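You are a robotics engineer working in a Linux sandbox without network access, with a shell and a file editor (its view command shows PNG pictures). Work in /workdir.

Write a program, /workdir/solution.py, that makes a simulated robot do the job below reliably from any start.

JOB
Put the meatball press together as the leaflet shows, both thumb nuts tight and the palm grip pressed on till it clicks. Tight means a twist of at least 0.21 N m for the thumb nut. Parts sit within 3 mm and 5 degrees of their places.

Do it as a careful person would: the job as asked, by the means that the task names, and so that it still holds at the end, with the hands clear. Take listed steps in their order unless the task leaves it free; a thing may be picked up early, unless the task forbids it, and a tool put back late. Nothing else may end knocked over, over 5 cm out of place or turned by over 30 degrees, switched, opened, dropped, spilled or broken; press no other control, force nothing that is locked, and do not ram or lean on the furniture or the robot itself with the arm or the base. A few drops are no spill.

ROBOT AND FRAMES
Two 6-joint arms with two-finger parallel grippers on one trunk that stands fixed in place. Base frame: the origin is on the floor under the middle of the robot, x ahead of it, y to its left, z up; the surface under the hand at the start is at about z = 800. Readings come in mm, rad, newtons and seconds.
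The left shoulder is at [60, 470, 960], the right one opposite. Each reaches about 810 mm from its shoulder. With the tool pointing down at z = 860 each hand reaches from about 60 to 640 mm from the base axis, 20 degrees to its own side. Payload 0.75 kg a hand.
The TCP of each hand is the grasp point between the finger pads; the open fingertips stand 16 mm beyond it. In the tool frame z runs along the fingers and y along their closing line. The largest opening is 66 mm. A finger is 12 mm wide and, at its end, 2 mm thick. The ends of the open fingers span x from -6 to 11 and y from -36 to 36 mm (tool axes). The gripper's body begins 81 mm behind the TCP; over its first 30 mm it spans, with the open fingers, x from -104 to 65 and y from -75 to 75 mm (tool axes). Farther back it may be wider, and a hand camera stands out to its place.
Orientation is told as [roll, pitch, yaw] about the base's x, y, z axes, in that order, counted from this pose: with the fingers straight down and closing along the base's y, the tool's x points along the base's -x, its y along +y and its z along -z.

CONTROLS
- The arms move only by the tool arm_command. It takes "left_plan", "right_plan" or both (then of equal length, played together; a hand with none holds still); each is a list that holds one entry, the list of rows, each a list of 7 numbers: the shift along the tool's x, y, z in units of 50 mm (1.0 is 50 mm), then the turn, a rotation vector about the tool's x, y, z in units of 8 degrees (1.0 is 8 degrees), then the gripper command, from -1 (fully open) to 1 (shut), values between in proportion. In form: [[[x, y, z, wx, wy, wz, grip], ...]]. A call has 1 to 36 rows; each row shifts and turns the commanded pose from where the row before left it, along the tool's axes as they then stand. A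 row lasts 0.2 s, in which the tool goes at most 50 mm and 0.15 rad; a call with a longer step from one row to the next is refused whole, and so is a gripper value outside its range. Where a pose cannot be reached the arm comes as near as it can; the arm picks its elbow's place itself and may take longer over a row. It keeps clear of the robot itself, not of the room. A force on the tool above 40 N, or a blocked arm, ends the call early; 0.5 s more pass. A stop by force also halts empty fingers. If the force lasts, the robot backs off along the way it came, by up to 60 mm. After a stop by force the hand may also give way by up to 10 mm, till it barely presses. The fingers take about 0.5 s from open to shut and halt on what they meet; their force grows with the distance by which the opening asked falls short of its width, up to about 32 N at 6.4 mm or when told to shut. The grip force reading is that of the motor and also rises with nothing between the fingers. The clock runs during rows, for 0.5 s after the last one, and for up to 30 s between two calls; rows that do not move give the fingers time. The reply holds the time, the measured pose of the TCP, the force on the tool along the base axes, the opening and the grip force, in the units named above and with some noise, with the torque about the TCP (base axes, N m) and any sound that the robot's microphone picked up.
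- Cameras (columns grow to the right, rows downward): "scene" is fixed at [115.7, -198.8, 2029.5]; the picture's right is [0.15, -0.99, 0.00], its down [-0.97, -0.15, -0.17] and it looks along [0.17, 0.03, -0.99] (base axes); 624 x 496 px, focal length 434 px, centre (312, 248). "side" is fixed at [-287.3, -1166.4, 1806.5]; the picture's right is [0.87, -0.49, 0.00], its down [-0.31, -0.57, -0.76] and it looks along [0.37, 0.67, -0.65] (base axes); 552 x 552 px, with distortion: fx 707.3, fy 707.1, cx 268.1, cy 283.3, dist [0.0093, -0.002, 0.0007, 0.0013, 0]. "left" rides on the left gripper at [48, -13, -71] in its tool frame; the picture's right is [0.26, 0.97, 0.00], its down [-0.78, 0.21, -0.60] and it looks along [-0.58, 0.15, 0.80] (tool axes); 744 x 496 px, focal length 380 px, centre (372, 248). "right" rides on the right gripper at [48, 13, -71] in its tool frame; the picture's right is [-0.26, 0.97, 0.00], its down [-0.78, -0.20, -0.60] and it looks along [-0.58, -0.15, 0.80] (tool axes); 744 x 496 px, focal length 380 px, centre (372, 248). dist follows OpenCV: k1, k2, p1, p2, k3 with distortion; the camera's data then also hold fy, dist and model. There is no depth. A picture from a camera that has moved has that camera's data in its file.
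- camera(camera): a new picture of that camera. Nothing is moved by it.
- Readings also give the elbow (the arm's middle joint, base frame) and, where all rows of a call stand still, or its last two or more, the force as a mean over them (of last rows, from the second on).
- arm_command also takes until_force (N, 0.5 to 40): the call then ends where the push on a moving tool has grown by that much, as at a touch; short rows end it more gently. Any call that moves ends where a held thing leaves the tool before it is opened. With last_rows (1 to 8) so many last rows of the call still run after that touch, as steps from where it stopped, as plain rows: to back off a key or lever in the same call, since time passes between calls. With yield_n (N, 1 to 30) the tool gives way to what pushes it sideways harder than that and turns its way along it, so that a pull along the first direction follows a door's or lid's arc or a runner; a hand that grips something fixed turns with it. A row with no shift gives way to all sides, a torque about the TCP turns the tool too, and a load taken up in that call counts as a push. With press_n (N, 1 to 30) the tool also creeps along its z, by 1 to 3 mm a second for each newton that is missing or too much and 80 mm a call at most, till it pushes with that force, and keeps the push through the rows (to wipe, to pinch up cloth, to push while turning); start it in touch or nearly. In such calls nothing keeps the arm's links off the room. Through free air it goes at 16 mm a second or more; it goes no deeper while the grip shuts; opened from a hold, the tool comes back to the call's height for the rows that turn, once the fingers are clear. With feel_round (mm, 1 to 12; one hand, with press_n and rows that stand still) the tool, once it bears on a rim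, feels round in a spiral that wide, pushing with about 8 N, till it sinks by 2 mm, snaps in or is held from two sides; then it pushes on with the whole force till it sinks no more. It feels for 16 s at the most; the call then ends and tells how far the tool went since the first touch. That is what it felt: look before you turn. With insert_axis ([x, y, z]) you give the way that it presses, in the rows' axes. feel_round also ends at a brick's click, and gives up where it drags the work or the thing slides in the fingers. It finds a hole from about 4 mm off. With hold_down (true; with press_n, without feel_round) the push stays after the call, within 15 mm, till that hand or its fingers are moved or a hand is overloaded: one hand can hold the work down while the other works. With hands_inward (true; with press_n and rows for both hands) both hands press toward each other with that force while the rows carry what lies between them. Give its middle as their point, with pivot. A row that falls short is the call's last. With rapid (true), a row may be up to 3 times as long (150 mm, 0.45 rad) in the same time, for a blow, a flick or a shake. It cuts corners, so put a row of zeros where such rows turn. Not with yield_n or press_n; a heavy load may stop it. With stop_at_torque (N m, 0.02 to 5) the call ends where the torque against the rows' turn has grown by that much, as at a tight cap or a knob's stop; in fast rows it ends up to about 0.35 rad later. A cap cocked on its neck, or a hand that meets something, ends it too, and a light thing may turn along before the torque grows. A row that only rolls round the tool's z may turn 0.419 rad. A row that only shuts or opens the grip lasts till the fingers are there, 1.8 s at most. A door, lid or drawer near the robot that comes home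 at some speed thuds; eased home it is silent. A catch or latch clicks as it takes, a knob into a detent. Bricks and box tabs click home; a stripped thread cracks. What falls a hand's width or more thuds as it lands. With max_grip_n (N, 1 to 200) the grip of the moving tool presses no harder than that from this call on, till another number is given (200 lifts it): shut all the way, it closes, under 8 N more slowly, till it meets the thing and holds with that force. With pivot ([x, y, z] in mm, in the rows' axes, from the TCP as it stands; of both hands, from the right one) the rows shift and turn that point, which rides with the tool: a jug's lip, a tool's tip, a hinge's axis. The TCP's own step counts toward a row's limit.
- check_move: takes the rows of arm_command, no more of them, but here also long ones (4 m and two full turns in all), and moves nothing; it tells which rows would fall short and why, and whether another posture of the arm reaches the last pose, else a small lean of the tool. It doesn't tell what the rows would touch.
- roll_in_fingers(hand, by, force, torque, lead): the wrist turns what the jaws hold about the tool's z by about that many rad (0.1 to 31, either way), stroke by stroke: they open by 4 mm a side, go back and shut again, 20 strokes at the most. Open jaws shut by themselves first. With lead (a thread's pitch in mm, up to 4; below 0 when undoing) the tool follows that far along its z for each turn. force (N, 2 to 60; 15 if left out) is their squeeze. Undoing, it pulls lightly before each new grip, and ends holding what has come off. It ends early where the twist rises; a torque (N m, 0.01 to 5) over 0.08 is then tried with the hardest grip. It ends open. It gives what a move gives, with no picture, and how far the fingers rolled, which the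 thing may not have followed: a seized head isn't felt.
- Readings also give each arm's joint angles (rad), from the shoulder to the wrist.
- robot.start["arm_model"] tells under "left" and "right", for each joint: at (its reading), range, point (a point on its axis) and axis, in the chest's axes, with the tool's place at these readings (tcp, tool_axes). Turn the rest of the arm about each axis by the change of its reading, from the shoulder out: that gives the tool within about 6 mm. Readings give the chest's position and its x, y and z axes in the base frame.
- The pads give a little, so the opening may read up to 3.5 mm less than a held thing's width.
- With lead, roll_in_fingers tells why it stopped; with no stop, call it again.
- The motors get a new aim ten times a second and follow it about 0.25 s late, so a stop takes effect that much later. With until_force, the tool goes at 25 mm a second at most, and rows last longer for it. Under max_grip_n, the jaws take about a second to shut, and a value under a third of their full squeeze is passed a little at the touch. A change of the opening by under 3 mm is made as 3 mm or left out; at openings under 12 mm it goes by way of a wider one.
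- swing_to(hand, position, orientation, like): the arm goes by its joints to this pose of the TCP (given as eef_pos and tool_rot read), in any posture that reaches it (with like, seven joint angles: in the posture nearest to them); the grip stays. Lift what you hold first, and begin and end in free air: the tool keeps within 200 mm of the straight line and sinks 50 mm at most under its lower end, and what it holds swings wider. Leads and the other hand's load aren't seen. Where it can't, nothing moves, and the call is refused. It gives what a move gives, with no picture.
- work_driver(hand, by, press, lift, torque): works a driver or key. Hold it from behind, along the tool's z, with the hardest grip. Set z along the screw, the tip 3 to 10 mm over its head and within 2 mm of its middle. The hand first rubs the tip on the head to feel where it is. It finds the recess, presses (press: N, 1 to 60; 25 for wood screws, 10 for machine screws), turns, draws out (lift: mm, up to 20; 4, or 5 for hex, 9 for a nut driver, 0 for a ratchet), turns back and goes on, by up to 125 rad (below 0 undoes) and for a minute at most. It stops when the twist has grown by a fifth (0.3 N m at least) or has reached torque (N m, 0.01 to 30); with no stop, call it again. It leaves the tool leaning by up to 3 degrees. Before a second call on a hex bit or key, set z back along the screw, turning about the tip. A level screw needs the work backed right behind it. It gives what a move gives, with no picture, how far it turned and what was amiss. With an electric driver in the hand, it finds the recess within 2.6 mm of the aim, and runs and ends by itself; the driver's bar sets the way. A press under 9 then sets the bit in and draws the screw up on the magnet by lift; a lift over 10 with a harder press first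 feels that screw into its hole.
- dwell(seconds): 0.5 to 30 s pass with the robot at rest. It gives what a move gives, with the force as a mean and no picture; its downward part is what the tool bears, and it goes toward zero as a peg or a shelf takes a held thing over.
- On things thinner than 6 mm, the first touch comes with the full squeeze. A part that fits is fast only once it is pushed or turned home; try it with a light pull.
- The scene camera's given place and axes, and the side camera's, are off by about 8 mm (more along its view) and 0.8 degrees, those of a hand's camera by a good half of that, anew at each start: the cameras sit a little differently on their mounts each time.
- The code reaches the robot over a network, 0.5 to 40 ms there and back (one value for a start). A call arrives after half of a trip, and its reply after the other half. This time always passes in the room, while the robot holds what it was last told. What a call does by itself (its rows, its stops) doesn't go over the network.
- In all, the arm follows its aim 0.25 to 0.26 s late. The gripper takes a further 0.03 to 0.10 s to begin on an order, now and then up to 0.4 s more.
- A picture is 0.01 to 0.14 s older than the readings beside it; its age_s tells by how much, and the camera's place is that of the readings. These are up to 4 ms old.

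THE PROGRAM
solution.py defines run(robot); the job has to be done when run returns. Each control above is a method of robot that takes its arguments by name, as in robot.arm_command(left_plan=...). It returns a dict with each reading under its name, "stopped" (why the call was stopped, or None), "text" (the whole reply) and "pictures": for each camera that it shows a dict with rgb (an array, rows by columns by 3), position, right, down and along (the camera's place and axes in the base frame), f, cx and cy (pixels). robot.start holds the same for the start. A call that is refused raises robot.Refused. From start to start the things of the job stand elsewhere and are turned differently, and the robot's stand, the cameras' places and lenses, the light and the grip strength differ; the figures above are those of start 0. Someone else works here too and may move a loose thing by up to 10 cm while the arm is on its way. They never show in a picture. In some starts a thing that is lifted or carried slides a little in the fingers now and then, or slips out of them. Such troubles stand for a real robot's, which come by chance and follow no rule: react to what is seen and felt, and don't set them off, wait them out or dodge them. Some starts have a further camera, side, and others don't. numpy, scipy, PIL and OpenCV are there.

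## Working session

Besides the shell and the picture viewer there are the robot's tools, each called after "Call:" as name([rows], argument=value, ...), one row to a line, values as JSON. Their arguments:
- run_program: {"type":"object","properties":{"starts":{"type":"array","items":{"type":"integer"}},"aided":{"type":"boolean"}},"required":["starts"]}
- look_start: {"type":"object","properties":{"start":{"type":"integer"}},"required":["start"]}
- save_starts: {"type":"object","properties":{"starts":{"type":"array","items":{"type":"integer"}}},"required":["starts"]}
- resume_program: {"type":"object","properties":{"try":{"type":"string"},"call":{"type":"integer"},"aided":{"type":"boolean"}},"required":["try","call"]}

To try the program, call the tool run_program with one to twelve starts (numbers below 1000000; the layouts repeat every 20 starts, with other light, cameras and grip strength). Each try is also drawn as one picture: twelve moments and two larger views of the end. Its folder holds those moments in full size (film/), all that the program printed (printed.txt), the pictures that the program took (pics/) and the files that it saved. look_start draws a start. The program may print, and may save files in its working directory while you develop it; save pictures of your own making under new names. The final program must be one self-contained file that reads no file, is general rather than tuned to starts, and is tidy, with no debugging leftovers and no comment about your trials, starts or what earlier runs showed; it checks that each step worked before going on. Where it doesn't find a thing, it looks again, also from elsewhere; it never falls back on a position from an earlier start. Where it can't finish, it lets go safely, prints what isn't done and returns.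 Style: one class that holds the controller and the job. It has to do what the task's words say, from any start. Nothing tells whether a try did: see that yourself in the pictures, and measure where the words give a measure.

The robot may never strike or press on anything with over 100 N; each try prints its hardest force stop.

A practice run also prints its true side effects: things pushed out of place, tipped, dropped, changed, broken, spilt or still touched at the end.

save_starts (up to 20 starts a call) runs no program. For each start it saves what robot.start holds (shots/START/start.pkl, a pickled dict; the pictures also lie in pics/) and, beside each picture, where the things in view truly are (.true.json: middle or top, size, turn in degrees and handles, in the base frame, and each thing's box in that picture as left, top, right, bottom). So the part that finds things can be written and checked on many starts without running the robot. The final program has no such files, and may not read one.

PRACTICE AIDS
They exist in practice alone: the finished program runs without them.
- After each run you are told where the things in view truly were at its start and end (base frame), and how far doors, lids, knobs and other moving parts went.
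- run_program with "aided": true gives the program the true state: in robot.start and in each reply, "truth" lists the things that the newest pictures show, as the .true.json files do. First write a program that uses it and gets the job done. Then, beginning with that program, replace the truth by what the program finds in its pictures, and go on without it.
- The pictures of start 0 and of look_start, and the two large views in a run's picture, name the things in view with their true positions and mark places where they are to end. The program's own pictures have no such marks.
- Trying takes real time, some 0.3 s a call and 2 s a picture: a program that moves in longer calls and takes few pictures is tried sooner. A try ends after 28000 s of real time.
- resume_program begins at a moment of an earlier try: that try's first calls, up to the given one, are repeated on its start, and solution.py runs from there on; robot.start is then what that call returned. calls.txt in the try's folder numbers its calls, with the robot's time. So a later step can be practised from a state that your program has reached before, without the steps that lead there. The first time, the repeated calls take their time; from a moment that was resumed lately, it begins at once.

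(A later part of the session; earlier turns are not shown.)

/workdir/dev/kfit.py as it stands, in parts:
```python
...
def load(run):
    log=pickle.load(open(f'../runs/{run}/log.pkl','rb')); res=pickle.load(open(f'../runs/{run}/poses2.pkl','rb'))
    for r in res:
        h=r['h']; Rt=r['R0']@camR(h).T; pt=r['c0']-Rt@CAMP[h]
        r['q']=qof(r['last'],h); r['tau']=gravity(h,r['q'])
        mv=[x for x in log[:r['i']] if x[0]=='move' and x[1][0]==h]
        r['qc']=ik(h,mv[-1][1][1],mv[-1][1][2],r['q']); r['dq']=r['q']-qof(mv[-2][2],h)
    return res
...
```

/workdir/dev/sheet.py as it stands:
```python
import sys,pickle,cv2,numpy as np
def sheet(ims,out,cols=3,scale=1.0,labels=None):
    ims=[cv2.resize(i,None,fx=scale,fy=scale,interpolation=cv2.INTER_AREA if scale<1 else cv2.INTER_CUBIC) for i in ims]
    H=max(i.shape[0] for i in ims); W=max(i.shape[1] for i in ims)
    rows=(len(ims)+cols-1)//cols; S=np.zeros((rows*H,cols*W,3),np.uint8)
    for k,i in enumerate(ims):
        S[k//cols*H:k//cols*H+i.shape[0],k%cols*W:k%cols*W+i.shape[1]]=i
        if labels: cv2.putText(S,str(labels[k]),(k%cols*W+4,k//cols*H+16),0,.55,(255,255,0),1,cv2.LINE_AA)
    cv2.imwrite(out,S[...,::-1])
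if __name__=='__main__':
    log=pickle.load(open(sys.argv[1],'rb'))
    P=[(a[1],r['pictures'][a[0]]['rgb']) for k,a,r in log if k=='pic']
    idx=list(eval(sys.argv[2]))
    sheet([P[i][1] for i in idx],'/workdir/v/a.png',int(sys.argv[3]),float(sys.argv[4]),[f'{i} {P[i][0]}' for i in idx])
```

```bash
cd /workdir/dev; cat src/30_plan.py src/35_views.py src/99_tail.py build.py devbot.py exp_a.py pics.py
```

```text
    # ------------------------------------------------------------ keeping clear

    def balls(self, hand, angles, opening, hold=None):
        """Centres (for each set of readings) and radii of balls that cover an arm, with a part that it holds."""
        local = hand_balls(hand, opening)
        if hold:
            cover = thing_balls(hold.kind)
            local = np.vstack([local, np.c_[hold.position + cover[:, :3] @ hold.axes.T, cover[:, 3]]])
        position, axes = self.tool_pose(hand, angles)
        origins = SHOULDER[hand] + links(angles)[0]
        t = np.linspace(0, 1, 8)[:, None]
        limbs = [origins[:, 2:3] + t * (origins[:, 4:5] - origins[:, 2:3]), origins[:, :1] + t[4:] * (origins[:, 2:3] - origins[:, :1])]
        centres = np.concatenate([position[:, None] + local[:, :3] @ np.swapaxes(axes, 1, 2), *limbs], 1)
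        return centres.astype(np.float32), np.r_[local[:, 3], [45] * 12].astype(np.float32)

    def obstacles(self, skip=()):
        """Pairs of a pose and the pieces that stand there."""
        held = [arm.held for arm in self.arm.values()]
        found = [((np.zeros(3), np.eye(3)), ROBOT_STAND), (pose_of(self.board), SURROUNDINGS),
                 (onto(pose_of(self.board), (LEAFLET_FOOT, spin(1, LEAFLET_LEAN))), [LEAFLET])]
        return found + [(pose_of(item), [piece for piece in item.kind.shape if piece.form != 'bore'])
                        for item in [self.base] + self.things if not any(item is other for other in [*skip, *held])]

    def clearance(self, hand, angles, opening, hold=None, skip=(), other_arm=True):
        """The least gap (counted up to 30 mm) between an arm and everything else, for each set of readings."""
        gaps = np.full(len(angles), -100.)
        reached = ~np.isnan(angles).any(1)
        if not reached.any():
            return gaps
        centres, radii = self.balls(hand, angles[reached], opening, hold)
        groups = [np.arange(len(radii) - 12), np.arange(len(radii) - 12, len(radii))]
        least = np.full(len(centres), 30.)
        for group in groups:
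            middle = centres[:, group].mean(1)
            span = (np.linalg.norm(centres[:, group] - middle[:, None], axis=2) + radii[group]).max() + 30
            for (position, axes), pieces in self.obstacles(skip):
                for piece in pieces:
                    if piece.centre[2] > 700 and group is groups[1]:
                        continue
                    near = (distance_to(piece, (middle - position) @ axes) < span) & (least > 0)
                    if near.any():
                        points = (centres[near][:, group] - position.astype(np.float32)) @ axes.astype(np.float32)
                        least[near] = np.minimum(least[near], (distance_to(piece, points) - radii[group]).min(1))
        if other_arm:
            other = self.arm[OTHER[hand]]
            theirs, sizes = self.balls(OTHER[hand], self.joints(OTHER[hand])[None], other.opening, other.hold)
            apart = np.linalg.norm(centres[:, ::-3, None] - theirs[0, ::-3], axis=3) - radii[::-3, None] - sizes[::-3]
            least = np.minimum(least, apart.min((1, 2)) - 20)
        folded = (angles[reached, 4] > 1.65) & (np.abs(angles[reached, 5]) > 1.9)
        gaps[reached] = np.where(folded, -100, least)
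        return gaps

    def route(self, hand, goal, opening):
        """The corners of a short way through joint space that keeps clear of everything."""
        arm = self.arm[hand]
        start = arm.goal
        ends = self.clearance(hand, np.array([start, goal]), opening, arm.hold)
        weights = np.array([500, 450, 350, 120, 180, 60])
        lift = np.array([0, -1, .15, 0, .5, 0])
        ways = [[start, goal]]
        for first in (0, .1, .2, .3, .45, .6):
            for second in (0, .1, .2, .3, .45, .6):
                ways.append([start, start + first * lift, goal + second * lift, goal])
        for _ in range(120):
            stray = self.rng.normal(0, [.15, .15, .25, .3, .3, .3], (2, 6)) + self.rng.uniform(0, .7, (2, 1)) * lift
            ways.append([start, start + self.rng.uniform(0, .4) * (goal - start) + stray[0],
                         goal + self.rng.uniform(0, .4) * (start - goal) + stray[1], goal])
        ways = [np.clip(way, np.minimum(JOINT_LOW, start), np.maximum(JOINT_HIGH, start)) for way in ways]
        lengths = [np.linalg.norm(np.diff(way, axis=0) * weights, axis=1) for way in ways]
        best, best_gap = None, -np.inf
        for index in np.argsort([length.sum() for length in lengths]):
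            marks = np.r_[0, np.cumsum(lengths[index] + 1e-6)]
            along = np.linspace(0, marks[-1], int(3 + marks[-1] / 16))
            samples = np.stack([np.interp(along, marks, column) for column in ways[index].T], 1)
            wanted = np.minimum(22, np.minimum(ends[0] - 2 + along / 6, ends[1] - 2 + (marks[-1] - along) / 6))
            for stride in (5, 1):
                gap = (self.clearance(hand, samples[::stride], opening, arm.hold) - wanted[::stride]).min()
                if gap < max(best_gap, -14):
                    break
            else:
                best, best_gap = ways[index], gap
                if gap >= 0:
                    break
        if best is None:
            raise self.Trouble(f'the {hand} arm has no free way')
        return best

    def travel(self, hand, goal, opening=None):
        """Takes an arm through free air to the given readings."""
        arm = self.arm[hand]
        if np.isnan(goal).any():
            raise self.Trouble(f'a place is out of the {hand} arm\'s reach')
        opening = arm.opening if opening is None else opening
        corners = self.route(hand, goal, max(opening, self.width(hand)))
        pace = (22., .07) if arm.held else (32., .085)
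        path = [self.sweep(hand, a, b, *pace) for a, b in zip(corners, corners[1:]) if np.abs(b - a).max() > 1e-6]
        path = np.vstack([*path, goal, goal])
        if not self.follow(hand, path, [opening] * len(path)):
            raise self.Trouble(f'the {hand} arm was stopped on its way: {self.reply["stopped"]}')

    # ------------------------------------------------------------ choosing grips

    @staticmethod
    def grip_poses(sort, heading, tilt, roll):
        """Tool poses in a part's axes that put the pads on it, the fingertips no deeper than the part allows."""
        axes = attitude(heading, tilt, roll)
        corners = np.array([[-1.5, 0, 16], [8.3, 0, 16]])
        lowest = corners[np.argmin((axes @ corners.T)[..., 2, :], -1)]
        pad = np.array([3.3, 0, 6])
        drop = -apply(axes, lowest - pad)[..., 2]
        share = np.clip((sort.grip_at - sort.tip_floor) / drop, 0, 1)[..., None]
        return UP * sort.grip_at - apply(axes, lowest + share * (pad - lowest)), axes

    def rate_poses(self, hand, stages, skip, other_arm=False):
        """The cost of each of a set of tool paths, given as stages of (positions, axes, opening)."""
        gap, cost = np.full(len(stages[0][0]), 12.), 0
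        for position, axes, opening in stages:
            angles = self.readings_for(hand, position, axes)
            angles[gap < 0] = np.nan
            gap = np.minimum(gap, self.clearance(hand, angles, opening, skip=skip, other_arm=other_arm))
            room = np.minimum(angles - JOINT_LOW, JOINT_HIGH - angles)
            cost = np.maximum(cost, (np.maximum(.3 - room, 0)**2).sum(1) * 40 + .3 * angles[:, 3]**2 + .1 * angles[:, 5]**2)
        return np.where(gap > .5, cost + 12 / (np.maximum(gap, 0) + .5), np.inf)

    def rate_picks(self, hand, part, grips):
        """The cost of taking a part with each of these grips."""
        position, axes = onto(pose_of(part), grips)
        wide = min(part.kind.width + 14, FULL_OPENING)
        stages = [(position - back * axes[..., 2], axes, wide) for back in (0, 15, 30, APPROACH)]
        return self.rate_poses(hand, stages + [(position + UP * rise, axes, part.kind.width) for rise in (20, 45)], [part])

    def rate_placings(self, hand, part, seat, grips):
        """The cost of lowering a part onto its seat with each of these grips, and of leaving it there."""
        position, axes = onto(self.seat_pose(seat), grips)
        loose = min(part.kind.width + 9, FULL_OPENING)
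        stages = [(position + UP * rise, axes, part.kind.width) for rise in np.linspace(seat.drop + 14, 0, 5)[:-1]]
        return self.rate_poses(hand, [(position - back * axes[..., 2], axes, loose) for back in (0, 20, 45)] + stages, [part])

    def seat_pose(self, seat):
        return onto(pose_of(self.base), (np.array([0, seat.y, seat.z]), np.eye(3)))

    def choose_grip(self, parts, seats, hands=HANDS):
        """The best way to take one of these parts to one of these seats."""
        sort = parts[0].kind
        headings = np.arange(-180, 180, 10) if sort.headings is None else np.r_[sort.headings, np.add(sort.headings, 180)]
        tilts = np.arange(10, 71, 5)
        roll, tilt, heading = (np.radians(grid.ravel()) for grid in np.meshgrid((0, 180), tilts, headings, indexing='ij'))
        grips = self.grip_poses(sort, heading, tilt, roll)
        liking = ((np.degrees(tilt) - sort.tilt) / 12)**2 + roll / np.pi * sort.roll_cost
        best = Record(cost=np.inf)
        for hand in hands:
            picks = [self.rate_picks(hand, part, grips) for part in parts]
            for seat in seats if np.isfinite(picks).any() else ():
                placing = self.rate_placings(hand, parts[0], seat, grips)
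                if sort.headings is None:
                    placing = np.repeat(placing.reshape(-1, len(headings)).min(1), len(headings))
                else:
                    placing = np.repeat(placing.reshape(-1, 2, len(sort.headings)).min(1, keepdims=True), 2, 1).ravel()
                for part, picking in zip(parts, picks):
                    cost = picking + placing + liking
                    i = np.argmin(cost)
                    if cost[i] < best.cost:
                        best = Record(cost=cost[i], hand=hand, part=part, seat=seat, grip=(grips[0][i], grips[1][i]),
                                      style=np.degrees([heading[i], tilt[i], roll[i]]))
        return best

    # ------------------------------------------------------------ choosing views

    def eye_pose(self, hand, angles=None, errors=None):
        """Where a hand's camera truly is at these readings."""
        arm = self.arm[hand]
        errors = arm.errors if errors is None else errors
        mount = arm.eye[0] + errors[MOUNT], turn(errors[MOUNT_TURN]) @ arm.eye[1]
        return onto(self.tool_pose(hand, angles, errors), mount)

    def viewpoint(self, hand, target, distance, slope, bearing=None, skip=()):
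        """Readings at which a hand's camera has a free view of target, from about that far and that steeply (degrees)."""
        arm = self.arm[hand]
        if bearing is None:
            bearing = np.arctan2(*(target - SHOULDER[hand])[1::-1])
        swing, dip, far, roll = (grid.ravel() for grid in np.meshgrid(
            np.radians(np.arange(-90, 91, 15)), np.radians(np.clip(slope + np.array([-24, -12, 0, 12, 24]), 0, 90)),
            distance * np.array([.85, 1, 1.25, 1.6]), np.radians([-90, -45, 0, 45, 90, 135, -135])))
        sight = attitude(bearing + swing, np.pi / 2 - dip, roll)
        axes = sight @ spin(1, .36) @ spin(0, .14 * SIDE[hand])
        eyes = target - sight[..., 2] * far[:, None]
        angles = self.readings_for(hand, eyes - axes @ arm.eye[0], axes)
        room = np.minimum(angles - JOINT_LOW, JOINT_HIGH - angles)
        cost = ((swing / .6)**2 + ((np.degrees(dip) - slope) / 15)**2 + (np.log(far / distance) / .25)**2 + .3 * roll**2
                + (np.maximum(.3 - room, 0)**2).sum(1) * 30 + .15 * ((angles - arm.goal)**2).sum(1))
        order = np.argsort(cost)[:min(np.isfinite(cost).sum(), 400)]
        order = order[self.clearance(hand, angles[order], FULL_OPENING) > 16][:60]
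        if not len(order):
            return None
        rays = target + (eyes[order] - target)[:, None] * np.linspace(.12, 1, 30)[:, None]
        other = self.arm[OTHER[hand]]
        centres, radii = self.balls(OTHER[hand], self.joints(OTHER[hand])[None], other.opening)
        gap = (np.linalg.norm(rays[:, :, None] - centres[0, ::2], axis=3) - radii[::2]).min((1, 2))
        for (position, frame), pieces in self.obstacles(skip)[2:]:
            for piece in pieces:
                gap = np.minimum(gap, distance_to(piece, (rays - position) @ frame).min(1) + 12 * (piece.half[0] < 6))
        return angles[order[np.argmin(cost[order] + np.clip(15 - gap, 0, 20) / 4)]]

    def park(self, hand):
        """Draws an arm back, up and to its own side."""
        rest = self.readings_for(hand, SHOULDER[hand] + [190, -60 * SIDE[hand], 190], attitude(-.3 * SIDE[hand], .3))
        if np.abs(self.arm[hand].goal - rest).max() > .08:
            self.travel(hand, rest)


def run(robot):
    PressAssembler(robot).work()
import glob,sys
def build():
    t=''.join(open(f).read() for f in sorted(glob.glob('/workdir/dev/src/*.py')))
    open('/workdir/dev/press.py','w').write(t); return t
if __name__=='__main__':
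    t=build()
    if len(sys.argv)>1 and sys.argv[1]=='final': open('/workdir/solution.py','w').write(t)
    elif len(sys.argv)>1: open('/workdir/solution.py','w').write(f"import sys\nsys.path.insert(0,'/workdir/dev')\nfrom {sys.argv[1]} import run\n")
import pickle,time,sys,traceback
from press import *
np.set_printoptions(precision=2,suppress=True,linewidth=200,sign=' ')
class Tap:
    """logs every call"""
    def __init__(s,robot): s.r=robot; s.start=robot.start; s.Refused=robot.Refused; s.log=[('start',{},robot.start)]; s.truth={}; s.note(robot.start)
    def note(s,r):
        if r.get('truth'): s.seen=r['truth']
    def __getattr__(s,k):
        def f(**a):
            r=getattr(s.r,k)(**a); s.log.append((k,a,r)); s.note(r)
            if r.get('stopped'): print(f'  #{len(s.log)-1} STOPPED',r['stopped'])
            extra=[l for l in r.get('text','').split('\n') if not l.startswith(('left','right','chest','time'))] if k!='camera' else []
            if extra: print(f'  #{len(s.log)-1} TEXT',extra)
            return r
        return f
    def save(s): pickle.dump(s.log,open('log.pkl','wb'))
CAL8={'left':dict(off=[3.6,1.7,-3.6,-9.5,-19.4,36.7],cam=[-.8,-1.1,7.9],camr=[3.5,4,6],base=[-5.1,.4,-.4],baser=[-1.3,-.8,.6]),
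 'right':dict(off=[1.6,-2.6,11.4,-12.1,12.9,47.5],cam=[.3,-1.8,11.5],camr=[1.7,2.2,7.4],base=[5,1.6,.9],baser=[-1.7,-6.4,.3])}
def cal8(b):
    for h in HANDS:
        o=CAL8[h]; b.arm[h].errors[:18]=np.r_[np.array(o['off'])/1e3,o['base'],np.array(o['baser'])/1e3,o['cam'],np.array(o['camr'])/1e3]
def guarded(f):
    def run(robot):
        t=Tap(robot)
        try: f(t)
        except Exception: traceback.print_exc(file=sys.stdout)
        t.save()
    return run
KINDS={'catch cup':CUP,'short spacer':SHORT_SPACER,'cradle plate':CRADLE,'brass die':DIE,'seal ring':RING,'press barrel':BARREL,'press plunger':PLUNGER,'long spacer':LONG_SPACER,'bridge bar':BRIDGE,'thumb nut':NUT,'palm grip':PALM_GRIP}
def from_truth(b,truth):
    b.things=[]
    base=[t for t in truth if t['name']=='press base'][0]['centre']
    b.base=thing(BASE,[*base[:2],809]); b.board=thing(BOARD,[*base[:2],800])
    for t in truth:
        if t['name'] in KINDS:
            k=KINDS[t['name']]; R=spin(2,np.radians(t['yaw']+90) if k.headings else 0); c=np.array(t['centre'],float)
            if t['tilt']: R=spin(1,np.radians(t['tilt'])*np.sign(c[0]-base[0]))@R; p=c-R[:,2]*k.height/2
            else: p=[*c[:2],t['foot_top_z'][0]]
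            b.things.append(thing(k,p,R))
def seat(k,y,z,top): return Record(kind=k,y=y,z=z,drop=top-z)
SEATS=[[seat(CUP,0,19,26.5)],[seat(SHORT_SPACER,y,19,187) for y in POSTS],[seat(CRADLE,0,71,187)],[seat(DIE,0,78.7,86)],[seat(RING,0,96.7,105.7)],[seat(BARREL,0,101.7,105.7)],
  [seat(PLUNGER,0,105.7,159.7)],[seat(LONG_SPACER,y,78.7,187) for y in POSTS],[seat(BRIDGE,0,157.7,213)],[seat(NUT,y,167.7,187) for y in POSTS],[seat(PALM_GRIP,0,200,213)]]
from devbot import *
from kfit import CAMP,camR
from top import truth
class Dev(PressAssembler):
    def __init__(s,robot,start=8):
        super().__init__(robot) if 'left' in robot.start['pictures'] else super().__init__(robot)
    def nominal_eye(s,h): return CAMP[h],camR(h)
    def say(s,h,tag,pose=None):
        r=s.reply; p,R=s.tool_pose(h)
        e='' if pose is None else f'err {p-pose[0]} {turn_vector(R@pose[1].T)*1e3}'
        print(f'#{len(s.robot.log)-1}',r['time'],tag,e,'F',r[h+'_force'],'M',r[h+'_moment'],'w',r[h+'_grip_width'],r[h+'_grip_force'])
    def pic(s,h,tag=''):
        last=s.reply; r=s.robot.camera(camera=h); s.robot.log[-1][1].update(tag=tag,eye=s.eye_pose(h),tools={k:s.tool_pose(k) for k in HANDS},q={k:s.joints(k) for k in HANDS},widths={k:s.width(k) for k in HANDS}); return r
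    def true(s,r,name,near):
        c=[t for t in r.get('truth',[]) if KINDS.get(t['name']) is name]
        if c: t=min(c,key=lambda t:np.linalg.norm(np.array(t['centre'])-near)); return np.array(t['centre'])-s.base.position,np.array(t['foot_top_z'])-809,t['tilt'],t['yaw']
    def take(s,g):
        h,part=g.hand,g.part; k=part.kind; arm=s.arm[h]
        s.park(OTHER[h])
        pose=onto(pose_of(part),g.grip); pre=(pose[0]-APPROACH*pose[1][:,2],pose[1])
        s.travel(h,s.readings_for(h,*pre),min(k.width+14,66)); s.settle(h,pre,across=1.5,along=2); s.pic(h,'pre '+k.name)
        s.slide(h,pose,8); s.settle(h,pose,across=1,along=1); s.say(h,'at grasp',pose)
        s.grip(h,0,6,max_grip_n=k.squeeze); s.say(h,'closed',pose)
        arm.goal=s.joints(h); arm.held=part
        hp=onto(inverse(s.tool_pose(h)),pose_of(part)); hp[0][1]=0 ; arm.hold=thing(k,*hp)
        s.pic(h,'held '+k.name)
        s.slide(h,(pose[0]+45*UP,pose[1]),8); s.say(h,'lifted')
    def placing(s,g):
        h,k=g.hand,g.part.kind; arm=s.arm[h]
        yaws=np.radians(np.arange(0,360,10) if k.headings is None else [0,180])
        grips=onto((np.zeros(3),spin(2,yaws)),inverse(pose_of(arm.hold)))
        c=s.rate_placings(h,g.part,g.seat,grips); i=np.argmin(c); print('place cost',c[i],'heading',np.degrees(np.arctan2(*grips[1][i][1::-1,2])))
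        return onto(s.seat_pose(g.seat),(grips[0][i],grips[1][i]))
    def put(s,g,hover=8):
        h,k=g.hand,g.part.kind; arm=s.arm[h]; o=OTHER[h]
        pose=s.placing(g); at=lambda z:(pose[0]+z*UP,pose[1])
        s.travel(h,s.readings_for(h,*at(g.seat.drop+14)))
        foot=[arm.hold.position]; s.settle(h,at(g.seat.drop+hover),foot,.7); s.say(h,'hover',at(g.seat.drop+hover))
        tgt=s.seat_pose(g.seat)[0]+UP*(g.seat.drop+10); q=s.viewpoint(o,tgt,190,25,skip=[s.base])
        if q is not None: s.travel(o,q); r=s.pic(o,'watch '+k.name); print('  true',s.true(r,k,tgt))
        s.pic(h,'hover '+k.name)
        s.settle(h,at(g.seat.drop+2),foot,.7); s.say(h,'hover',at(g.seat.drop+2))
        z=max(g.seat.drop-12,-3); s.slide(h,at(z),3,touching=True); s.say(h,'entered',at(z))
        if z>-3:
            if s.tool_pose(h)[0][2]-at(z)[0][2]>7: print('BLOCKED'); s.pic(o,'blocked'); raise s.Trouble('blocked')
            s.slide(h,at(-3),8,touching=True); s.say(h,'down',pose)
        s.grip(h,min(k.width+9,66),3); arm.held=arm.hold=None; s.say(h,'open',pose)
        g.part.position,g.part.axes=s.seat_pose(g.seat); g.part.fitted=True
        p,R=s.tool_pose(h); s.slide(h,(p-45*R[:,2]+3*UP,R),8)
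        r=s.pic(o,'done '+k.name); print('  true',s.true(r,k,g.part.position),[(t['centre'],t['yaw']) for t in r['truth'] if t['name']=='press base'])
    def step(s,seats):
        seats=list(seats)
        while seats:
            g=s.choose_grip([t for t in s.things if t.kind is seats[0].kind and not t.fitted],seats)
            print('==',g.part.kind.name,g.hand,g.style,g.seat.y,round(g.cost,1))
            s.take(g); s.put(g); seats=[x for x in seats if x is not g.seat]
@guarded
def run(robot):
    b=Dev(robot); cal8(b); from_truth(b,truth(8))
    b.park('left'); b.park('right')
    for seats in SEATS[:4]: b.step(seats)
import sys,pickle
from sheet import sheet
log=pickle.load(open(f'/workdir/runs/{sys.argv[1]}/log.pkl','rb'))
P=[(f'{i} {a["camera"]} {a.get("tag","")}',r['pictures'][a['camera']]['rgb']) for i,(k,a,r) in enumerate(log) if k=='camera']
if len(sys.argv)<3: print([f'{i}:{p[0]}' for i,p in enumerate(P)])
else:
    idx=[i for i in eval(sys.argv[2]) if i<len(P)]; sheet([P[i][1] for i in idx],'/workdir/v/a.png',int(sys.argv[3]),float(sys.argv[4]),[P[i][0] for i in idx])
```

```bash
cd /workdir/dev; cat /workdir/runs/010_start8/printed.txt; python3 pics.py 010_start8; python3 pics.py 010_start8 'range(0,10)' 3 0.75; cat vis.py
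```

```text
== catch cup left [-120.00   40.00    0.00] 0 3.8
#9 20.0 at grasp err [ 0.44 -0.02  0.86] [-1.57  0.54 -5.14] F [-0.3, -0.4, -4.9] M [0.0, -0.13, 0.11] w 65.9 0.0
#10 21.9 closed err [ 0.72  0.27  1.10] [-2.99 -1.69 -6.04] F [2.8, 0.8, 0.2] M [-0.11, 0.15, -0.01] w 52.4 30.2
  #12 STOPPED stopped in row 7 (left hand): the held thing left the tool; the commanded pose is now the measured one
  #12 TEXT ['stopped in row 7 (left hand): the held thing left the tool; the commanded pose is now the measured one']
#12 24.3 lifted  F [-3.8, -0.5, 0.3] M [-0.06, -0.16, 0.13] w 0.0 23.6
place cost 1.9864571666330373 heading -0.1442599066301759
#16 45.0 hover err [-0.43  0.49 -0.94] [ 1.83 -3.12 -0.75] F [-0.3, -1.5, 3.1] M [0.22, 0.07, 0.23] w 0.0 23.7
  true (array([  50.00,  347.00,   18.00]), array([  0.00,  36.00]), 0, -92.0)
#24 55.2 hover err [-0.08  0.24  0.48] [-0.40 -0.22 -0.69] F [0.8, -2.4, -6.1] M [-0.03, -0.05, 0.02] w 0.0 23.3
#25 57.0 entered err [ 0.98 -0.89  3.96] [-5.74 -2.04  2.41] F [-0.9, 2.1, 3.2] M [0.15, 0.05, 0.22] w 0.0 23.2
#26 58.9 open err [ 0.82 -0.56  0.79] [-3.32 -2.05  2.55] F [0.9, -3.3, 1.2] M [0.2, -0.05, 0.16] w 62.9 0.0
  true (array([  50.00,  347.00,   18.00]), array([  0.00,  36.00]), 0, -92.0) [([348.0, 12.0, 902.0], -90.0)]
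== short spacer right [-20.00  50.00   0.00] 62.0 4.4
#36 86.9 at grasp err [-0.27  0.15  0.05] [-2.29 -1.01  3.80] F [-1.2, -11.0, 2.3] M [0.11, 0.15, 0.02] w 34.0 0.0
#37 88.9 closed err [ 0.09  0.43  0.03] [-1.67 -1.46  3.10] F [-0.9, -8.4, 1.7] M [-0.03, 0.01, -0.06] w 18.6 29.4
#39 90.8 lifted  F [-0.6, 0.1, -5.9] M [0.14, -0.06, 0.2] w 18.6 29.6
place cost 2.3282032234464265 heading 10.126511422915407
#41 96.0 hover err [ 0.31 -0.36  0.44] [ 7.01 -0.38 -4.87] F [1.4, 2.9, 4.2] M [-0.11, 0.15, -0.13] w 18.6 30.1
  true (array([   1.00,   62.00,  220.00]), array([ 194.00,  246.00]), 0, -89.0)
#52 108.6 hover err [-0.70  0.16 -1.78] [-6.45  4.02  4.14] F [-4.0, -16.0, -3.3] M [-0.02, 0.04, -0.03] w 18.6 30.3
#53 110.3 entered err [-0.17  0.11 10.21] [ 10.15 -10.84   6.48] F [0.3, 13.1, 8.6] M [-0.32, 0.22, -0.13] w 18.6 30.2
BLOCKED
Traceback (most recent call last):
  File "/workdir/dev/devbot.py", line 26, in run
    try: f(t)
         ~^^^
  File "/workdir/dev/exp_a.py", line 61, in run
    for seats in SEATS[:4]: b.step(seats)
                            ~~~~~~^^^^^^^
  File "/workdir/dev/exp_a.py", line 56, in step
    s.take(g); s.put(g); seats=[x for x in seats if x is not g.seat]
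               ~~~~~^^^
  File "/workdir/dev/exp_a.py", line 45, in put
    if s.tool_pose(h)[0][2]-at(z)[0][2]>7: print('BLOCKED'); s.pic(o,'blocked'); raise s.Trouble('blocked')
                                                                                 ^^^^^^^^^^^^^^^^^^^^^^^^^^
press.PressAssembler.Trouble: blocked
['0:5 left pre catch cup', '1:11 left held catch cup', '2:18 right watch catch cup', '3:19 left hover catch cup', '4:28 right done catch cup', '5:34 right pre short spacer', '6:38 right held short spacer', '7:43 left watch short spacer', '8:44 right hover short spacer', '9:54 left blocked']
import numpy as np, cv2
from kin import rv, logR, Rot
PLAIN,BLUE,RED,BRASS,WHITE,BLACK=range(6)
def box(x,y,z0,z1,look,at=(0,0),parts='tb',crease=True,solid=True): return dict(kind='box',lo=np.array([at[0]-x/2,at[1]-y/2,z0]),hi=np.array([at[0]+x/2,at[1]+y/2,z1]),look=look,crease=crease,parts=parts,solid=solid)
def cyl(d,z0,z1,look,at=(0,0),parts='tbs',solid=True): return dict(kind='cyl',r=d/2,z=(z0,z1),at=np.array([*at,0.]),look=look,parts=parts,solid=solid)
def hole(d,z,look,at=(0,0),up=1): return dict(kind='hole',r=d/2,z=z,at=np.array([*at,0.]),look=look,up=up)
EZ=np.array([0,0,1.])
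def outline(shape,eye,step=4.):
    """points, tangents, outward directions, looks, visibility, group of the edges of a shape as seen from eye (its own axes)"""
    out=[]
    def add(X,T,O,look,vis,g):
        n=len(X); B=np.broadcast_to
        out.append((X,B(T,(n,3)),B(O,(n,3)),B(look,n),B(vis,n),B(g,n)))
    for k,s in enumerate(shape):
        if s['kind']=='box':
            lo,hi=s['lo'],s['hi']; E=np.eye(3)
            for a in range(2):
                b=1-a; n=max(2,int(round(np.round((hi[a]-lo[a])/10)*10/step+.01))); t=(np.arange(n)+.5)/n
                for sb in (-1,1):
                    for name,sz in (('b',-1),('t',1)):
                        if name not in s['parts'].lower(): continue
                        X=np.tile(np.where(E[b]*sb+EZ*sz>0,hi,lo),(n,1)); X[:,a]=lo[a]+t*(hi[a]-lo[a])
                        f1=(eye[b]-X[0,b])*sb>0; f2=(eye[2]-X[0,2])*sz>0
                        add(X,E[a],E[b]*sb if f2 else EZ*sz,PLAIN if f1 and f2 and name in s['parts'] else s['look'],(f1 or f2) and (s['crease'] or f1!=f2),k*10+(sz>0)+2*(f1 and f2))
            continue
        n=24 if s['r']<12.7 else 48; t=(np.arange(n)+.5)*2*np.pi/n
        U=np.c_[np.cos(t),np.sin(t),np.zeros(n)]; T=np.c_[-U[:,1],U[:,0],U[:,2]]; e=eye-s['at']
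        if s['kind']=='hole':
            add(s['at']+U*s['r']+EZ*s['z'],T,-U,s['look'],(e[2]-s['z'])*s['up']>0,k*10); continue
        side=U@e>s['r']
        for name,z,sz in (('b',s['z'][0],-1),('t',s['z'][1],1)):
            if name in s['parts'].lower():
                face=(e[2]-z)*sz>0; both=side&face
                add(s['at']+U*s['r']+EZ*z,T,U if face else EZ*sz,np.where(both&(name in s['parts']),PLAIN,s['look']),side|face,k*10+(sz>0)+2*both)
        if 's' in s['parts']:
            d=np.hypot(e[0],e[1]); n=4 if s['z'][1]-s['z'][0]<17.3 else 14; z=s['z'][0]+(np.arange(n)+.5)/n*(s['z'][1]-s['z'][0])
            for sg in (-1,1):
                a=np.arctan2(e[1],e[0])+sg*np.arccos(min(1,s['r']/max(d,1e-6))); u=np.array([np.cos(a),np.sin(a),0])
                add(s['at']+u*s['r']+np.outer(z,EZ),EZ,u,s['look'],d>s['r']*1.2,k*10+4)
    if not out: add(np.zeros((1,3)),EZ,EZ,0,False,0)
    return [np.concatenate(c) for c in zip(*out)]
def hidden(shape,eye,X,grow=-.3):
    """which points (shape's axes) lie behind its solids"""
    D=X-eye; D=np.where(np.abs(D)<1e-9,1e-9,D); hit=np.zeros(len(X),bool)
    for s in shape:
        if not s.get('solid',s['kind']=='box'): continue
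        if s['kind']=='box':
            a=(s['lo']-grow-eye)/D; b=(s['hi']+grow-eye)/D
            t0=np.minimum(a,b).max(1); t1=np.maximum(a,b).min(1)
        elif s['kind']=='cyl' and s['solid']:
            e=eye-s['at']; A=D[:,0]**2+D[:,1]**2; B=D[:,:2]@e[:2]; q=B*B-A*(e[0]**2+e[1]**2-(s['r']+grow)**2)
            w=np.sqrt(np.maximum(q,0)); a=(s['z'][0]-grow-e[2])/D[:,2]; b=(s['z'][1]+grow-e[2])/D[:,2]
            t0=np.maximum((-B-w)/A,np.minimum(a,b)); t1=np.where(q>0,np.minimum((-B+w)/A,np.maximum(a,b)),-1)
        else: continue
        hit|=(t0<t1)&(t0<1)&(t1>0)
    return hit
class Body:
    def __init__(s,name,shape,p,R=None): s.name=name; s.shape=shape; s.p=np.array(p,float); s.R=np.eye(3) if R is None else R
    def local(s,X): return (X-s.p)@s.R
def look_maps(rgb):
    r,g,b=cv2.split(cv2.GaussianBlur(rgb,(0,0),.8)); s=r+g+b+30
    return np.stack([(r+g+b)/765,np.clip((b-r)/s/.25,0,1),np.clip((r-g)/s/.3,-.3,1),np.clip((g-b)/s/.25,-.6,1),np.minimum(r,g)/130,-np.log(np.maximum(np.maximum(r,g),b)+15)/.9])
class View:
    def __init__(s,pic):
        s.rgb=np.asarray(pic['rgb'],np.float32); s.maps=look_maps(s.rgb); s.h,s.w=s.rgb.shape[:2]
        s.f=pic['f']; s.mid=np.array([pic['cx']-.5,pic['cy']-.5])
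        s.c=np.array(pic['position'],float); s.R=Rot.from_matrix(np.c_[pic['right'],pic['down'],pic['along']]).as_matrix()
        s.free=np.ones((s.h,s.w),bool); s.free[:3]=s.free[-3:]=False; s.free[:,:3]=s.free[:,-3:]=False
    def project(s,X):
        x=(X-s.c)@s.R; return x[...,:2]/np.maximum(x[...,2:],1)*s.f+s.mid
    def open_at(s,u):
        i=np.clip(np.rint(u),0,[s.w-1,s.h-1]).astype(int); return s.free[i[...,1],i[...,0]]
    def edges(s,body,others,step=4.,margin=0):
        X,T,O,look,vis,grp=outline(body.shape,body.local(s.c),step)
        idx=np.flatnonzero(vis); idx=idx[~hidden(body.shape,body.local(s.c),X[idx])]
        X,T,O=X[idx]@body.R.T+body.p,T[idx]@body.R.T,O[idx]@body.R.T
        u=s.project(X); ok=((X-s.c)@s.R[:,2]>25)&(s.open_at(u) if not margin else (np.abs(u-s.mid)<s.mid+margin).all(1))
        t=s.project(X+T*.1)-u; L=np.linalg.norm(t,axis=1)+1e-9; n=np.c_[-t[:,1],t[:,0]]/L[:,None]
        n*=np.where(((s.project(X+O*.1)-u)*n).sum(1)<0,-1,1)[:,None]
        for o in others:
            if o is not body and ok.any(): ok[ok]=~hidden(o.shape,o.local(s.c),o.local(X[ok]),getattr(o,'grow',-.3))
        return dict(X=X[ok],u=u[ok],n=n[ok],look=look[idx][ok],grp=grp[idx][ok],idx=idx[ok])
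    def pull(s,e):
        """d(pixels along the normal)/d(point)"""
        x=(e['X']-s.c)@s.R; n=e['n']
        return np.c_[n,-(n*x[:,:2]).sum(1)/x[:,2]]*(s.f/x[:,2:])@s.R.T
    def match(s,e,reach):
        """offset along the normal to the best fitting picture edge, and its strength"""
        if not len(e['u']): return np.zeros(0),np.zeros(0)
        o=np.arange(-reach-3,reach+3.01,.5); n=e['n']; t=np.c_[-n[:,1],n[:,0]]
        P=(e['u'][:,None]+o[:,None]*n[:,None]).astype(np.float32); t=t[:,None].astype(np.float32)
        C=sum(cv2.remap(s.rgb,P+k*t,None,cv2.INTER_LINEAR,borderMode=cv2.BORDER_REPLICATE) for k in (-.8,0,.8))/3
        F=np.zeros(P.shape[:2],np.float32)
        for k in np.unique(e['look']):
            m=e['look']==k; F[m]=cv2.remap(s.maps[k],P[m],None,cv2.INTER_LINEAR,borderMode=cv2.BORDER_REPLICATE)
        D=C[:,7:-5]-C[:,5:-7]; G=np.linalg.norm(D,axis=2); level=C[:,6:-6].mean(2)+25
        step=F[:,2:-10]-F[:,10:-2]
        S=np.where(e['look'][:,None]==PLAIN,np.clip(G/level*2.5,0,1)*.7,np.clip(step*1.5,0,1)*np.clip(G/level*6,0,1))
        peak=np.zeros_like(G,bool); peak[:,1:-1]=(G[:,1:-1]>=G[:,:-2])&(G[:,1:-1]>G[:,2:])
        S=S*peak*s.open_at(P[:,6:-6]); oo=o[6:-6]
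        j=np.argmax(S*(G/(G.max(1,keepdims=True)+1e-6))**.3*np.exp(-.4*(oo/reach)**2),1); j=np.clip(j,1,len(oo)-2); i=np.arange(len(j))
        a,b,c=G[i,j-1],G[i,j],G[i,j+1]
        return oo[j]+.25*np.clip((a-c)/np.minimum(a-2*b+c,-1e-6),-1,1),S[i,j]
    def score(s,u,n,look,gap):
        """contrast across the edges, for many placings u (m,n,2) at once"""
        v=0
        for sg in (-1,1):
            i=np.clip(np.rint(u+sg*gap*n),0,[s.w-1,s.h-1]).astype(int)
            v=v-sg*s.maps[look,i[...,1],i[...,0]]
        return (np.clip(v,-.3,1)*s.open_at(u)).sum(-1)
def join(es): return {k:np.concatenate([e[k] for e in es]) for k in es[0]}
def pick(e,m): return {k:v[m] for k,v in e.items()}
def twist_jac(g,X,about): return np.c_[g,np.cross(X-about,g)]
def coarse_cam(v,bodies,cov,rng):
    e=join([v.edges(b,bodies,8.,60) for b in bodies]); e=pick(e,e['look']!=PLAIN)
    if len(e['u'])>250: e=pick(e,rng.choice(len(e['u']),250,False))
    x=(e['X']-v.c); mean=np.zeros(6); C=cov
    for gap,m in ((7,3000),(5,1000),(4,600),(3,500),(2,400)):
        d=rng.multivariate_normal(mean,C,m); Rs=Rot.from_rotvec(d[:,3:]).as_matrix()@v.R
        y=(x-d[:,None,:3])@Rs; u=y[...,:2]/np.maximum(y[...,2:],1)*v.f+v.mid
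        sc=v.score(u,e['n'],e['look'],gap)-np.einsum('ij,jk,ik->i',d,np.linalg.inv(cov),d)*.5
        top=d[np.argsort(-sc)[:25]]; mean=top[:8].mean(0); C=np.cov(top.T)*1.2+cov*.002
    v.c=v.c+mean[:3]; v.R=rv(mean[3:])@v.R
def fit_cam(v,bodies,c0,R0,cov,reaches=(8,5,3,2,2)):
    W=np.linalg.inv(cov)
    for reach in reaches:
        es=[v.edges(b,bodies) for b in bodies]
        for k,e in enumerate(es): e['body']=np.full(len(e['u']),k)
        e=join(es); r,w=v.match(e,reach); J=-twist_jac(v.pull(e),e['X'],v.c); d=np.zeros(6)
        d0=np.r_[c0-v.c,logR(R0@v.R.T)]
        for k in (reach/2,reach/3,reach/4,reach/4):
            ww=w/(1+((r-J@d)/k)**2)**2; H=(J.T*ww)@J+W; d=np.linalg.solve(H,(J.T*ww)@r+W@d0)
        v.c=v.c+d[:3]; v.R=rv(d[3:])@v.R
    e['r']=r-J@d; e['w']=ww; e['hit']=e['u']+e['n']*r[:,None]
    return e,np.linalg.inv(H)
def show(v,es,scale=1,crop=None):
    im=cv2.resize(v.rgb.astype(np.uint8),None,fx=scale,fy=scale,interpolation=cv2.INTER_CUBIC)
    m=cv2.resize(v.free.astype(np.uint8),im.shape[1::-1],interpolation=0)==0; im[m]=im[m]//2+np.array([40,0,40],np.uint8)
    for e in es:
        for u,w in zip(v.project(e['X']),e.get('w',np.ones(len(e['X'])))):
            cv2.circle(im,tuple((((u+.5)*scale-.5)*16).astype(int)),14,(0,255,0) if w>.2 else (255,0,255),-1,cv2.LINE_AA,4)
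    return im
```

View /workdir/v/a.png

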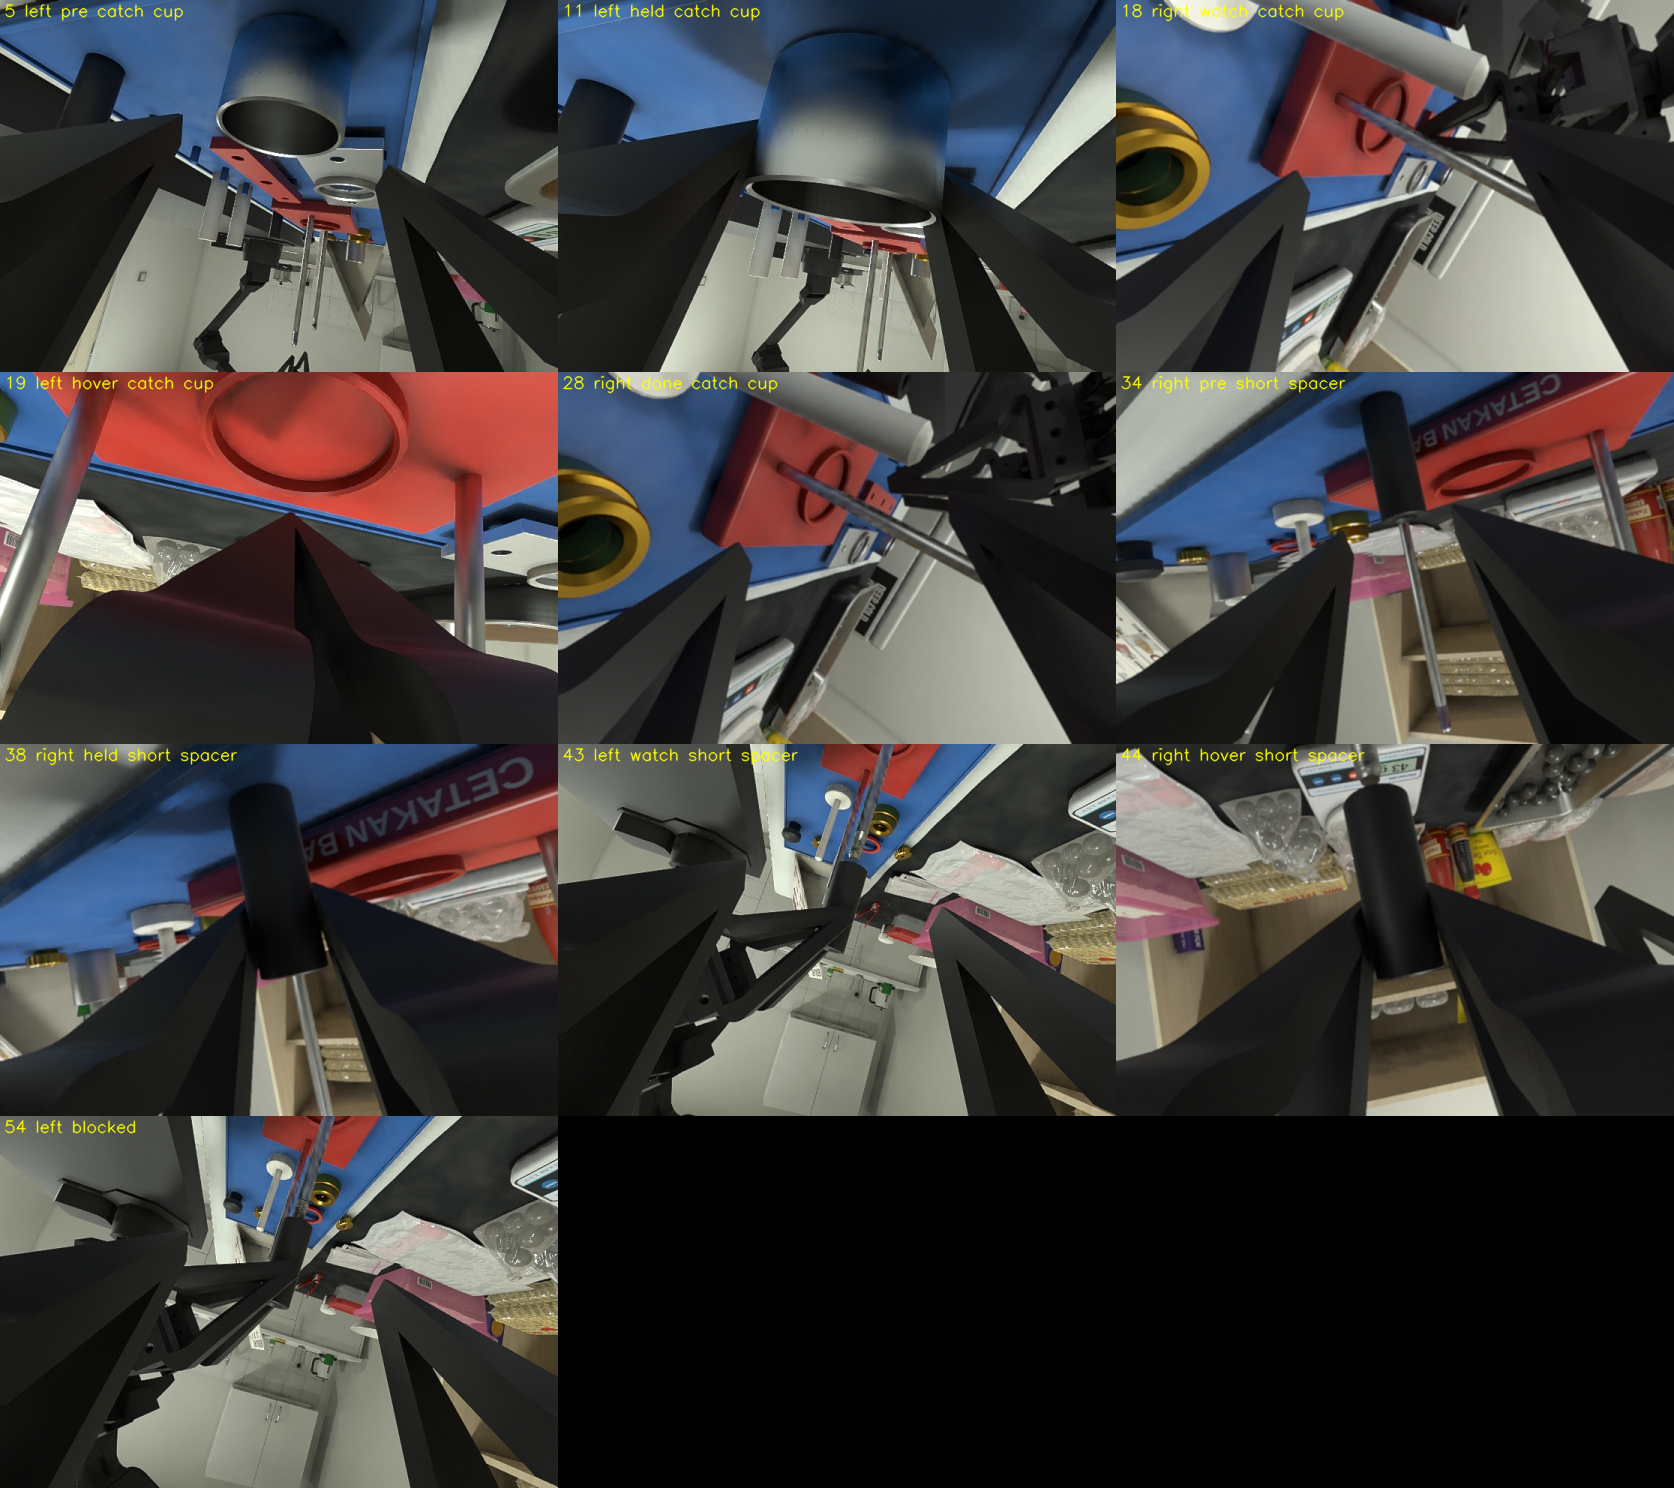

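```bash
cd /workdir/dev; cat > z.py <<'E'
import sys,pickle,cv2,numpy as np
# z.py run  "[(idx,x0,y0,x1,y1),...]" size
log=pickle.load(open(f'/workdir/runs/{sys.argv[1]}/log.pkl','rb'))
S=int(sys.argv[3]) if len(sys.argv)>3 else 600
out=[]
for i,x0,y0,x1,y1 in eval(sys.argv[2]):
    k,a,r=log[i]; im=r['pictures'][a['camera']]['rgb'][y0:y1,x0:x1]
    im=(255*(im/255.)**.7).astype(np.uint8)
    f=S/im.shape[0]; out.append(cv2.resize(im,(int(im.shape[1]*f),S),interpolation=cv2.INTER_CUBIC))
cv2.imwrite('/workdir/v/a.png',np.hstack(out)[...,::-1])
E
python3 z.py 010_start8 "[(43,350,90,440,190),(54,350,90,440,190),(44,290,0,410,120)]" 600
```

```text
(no output)
```

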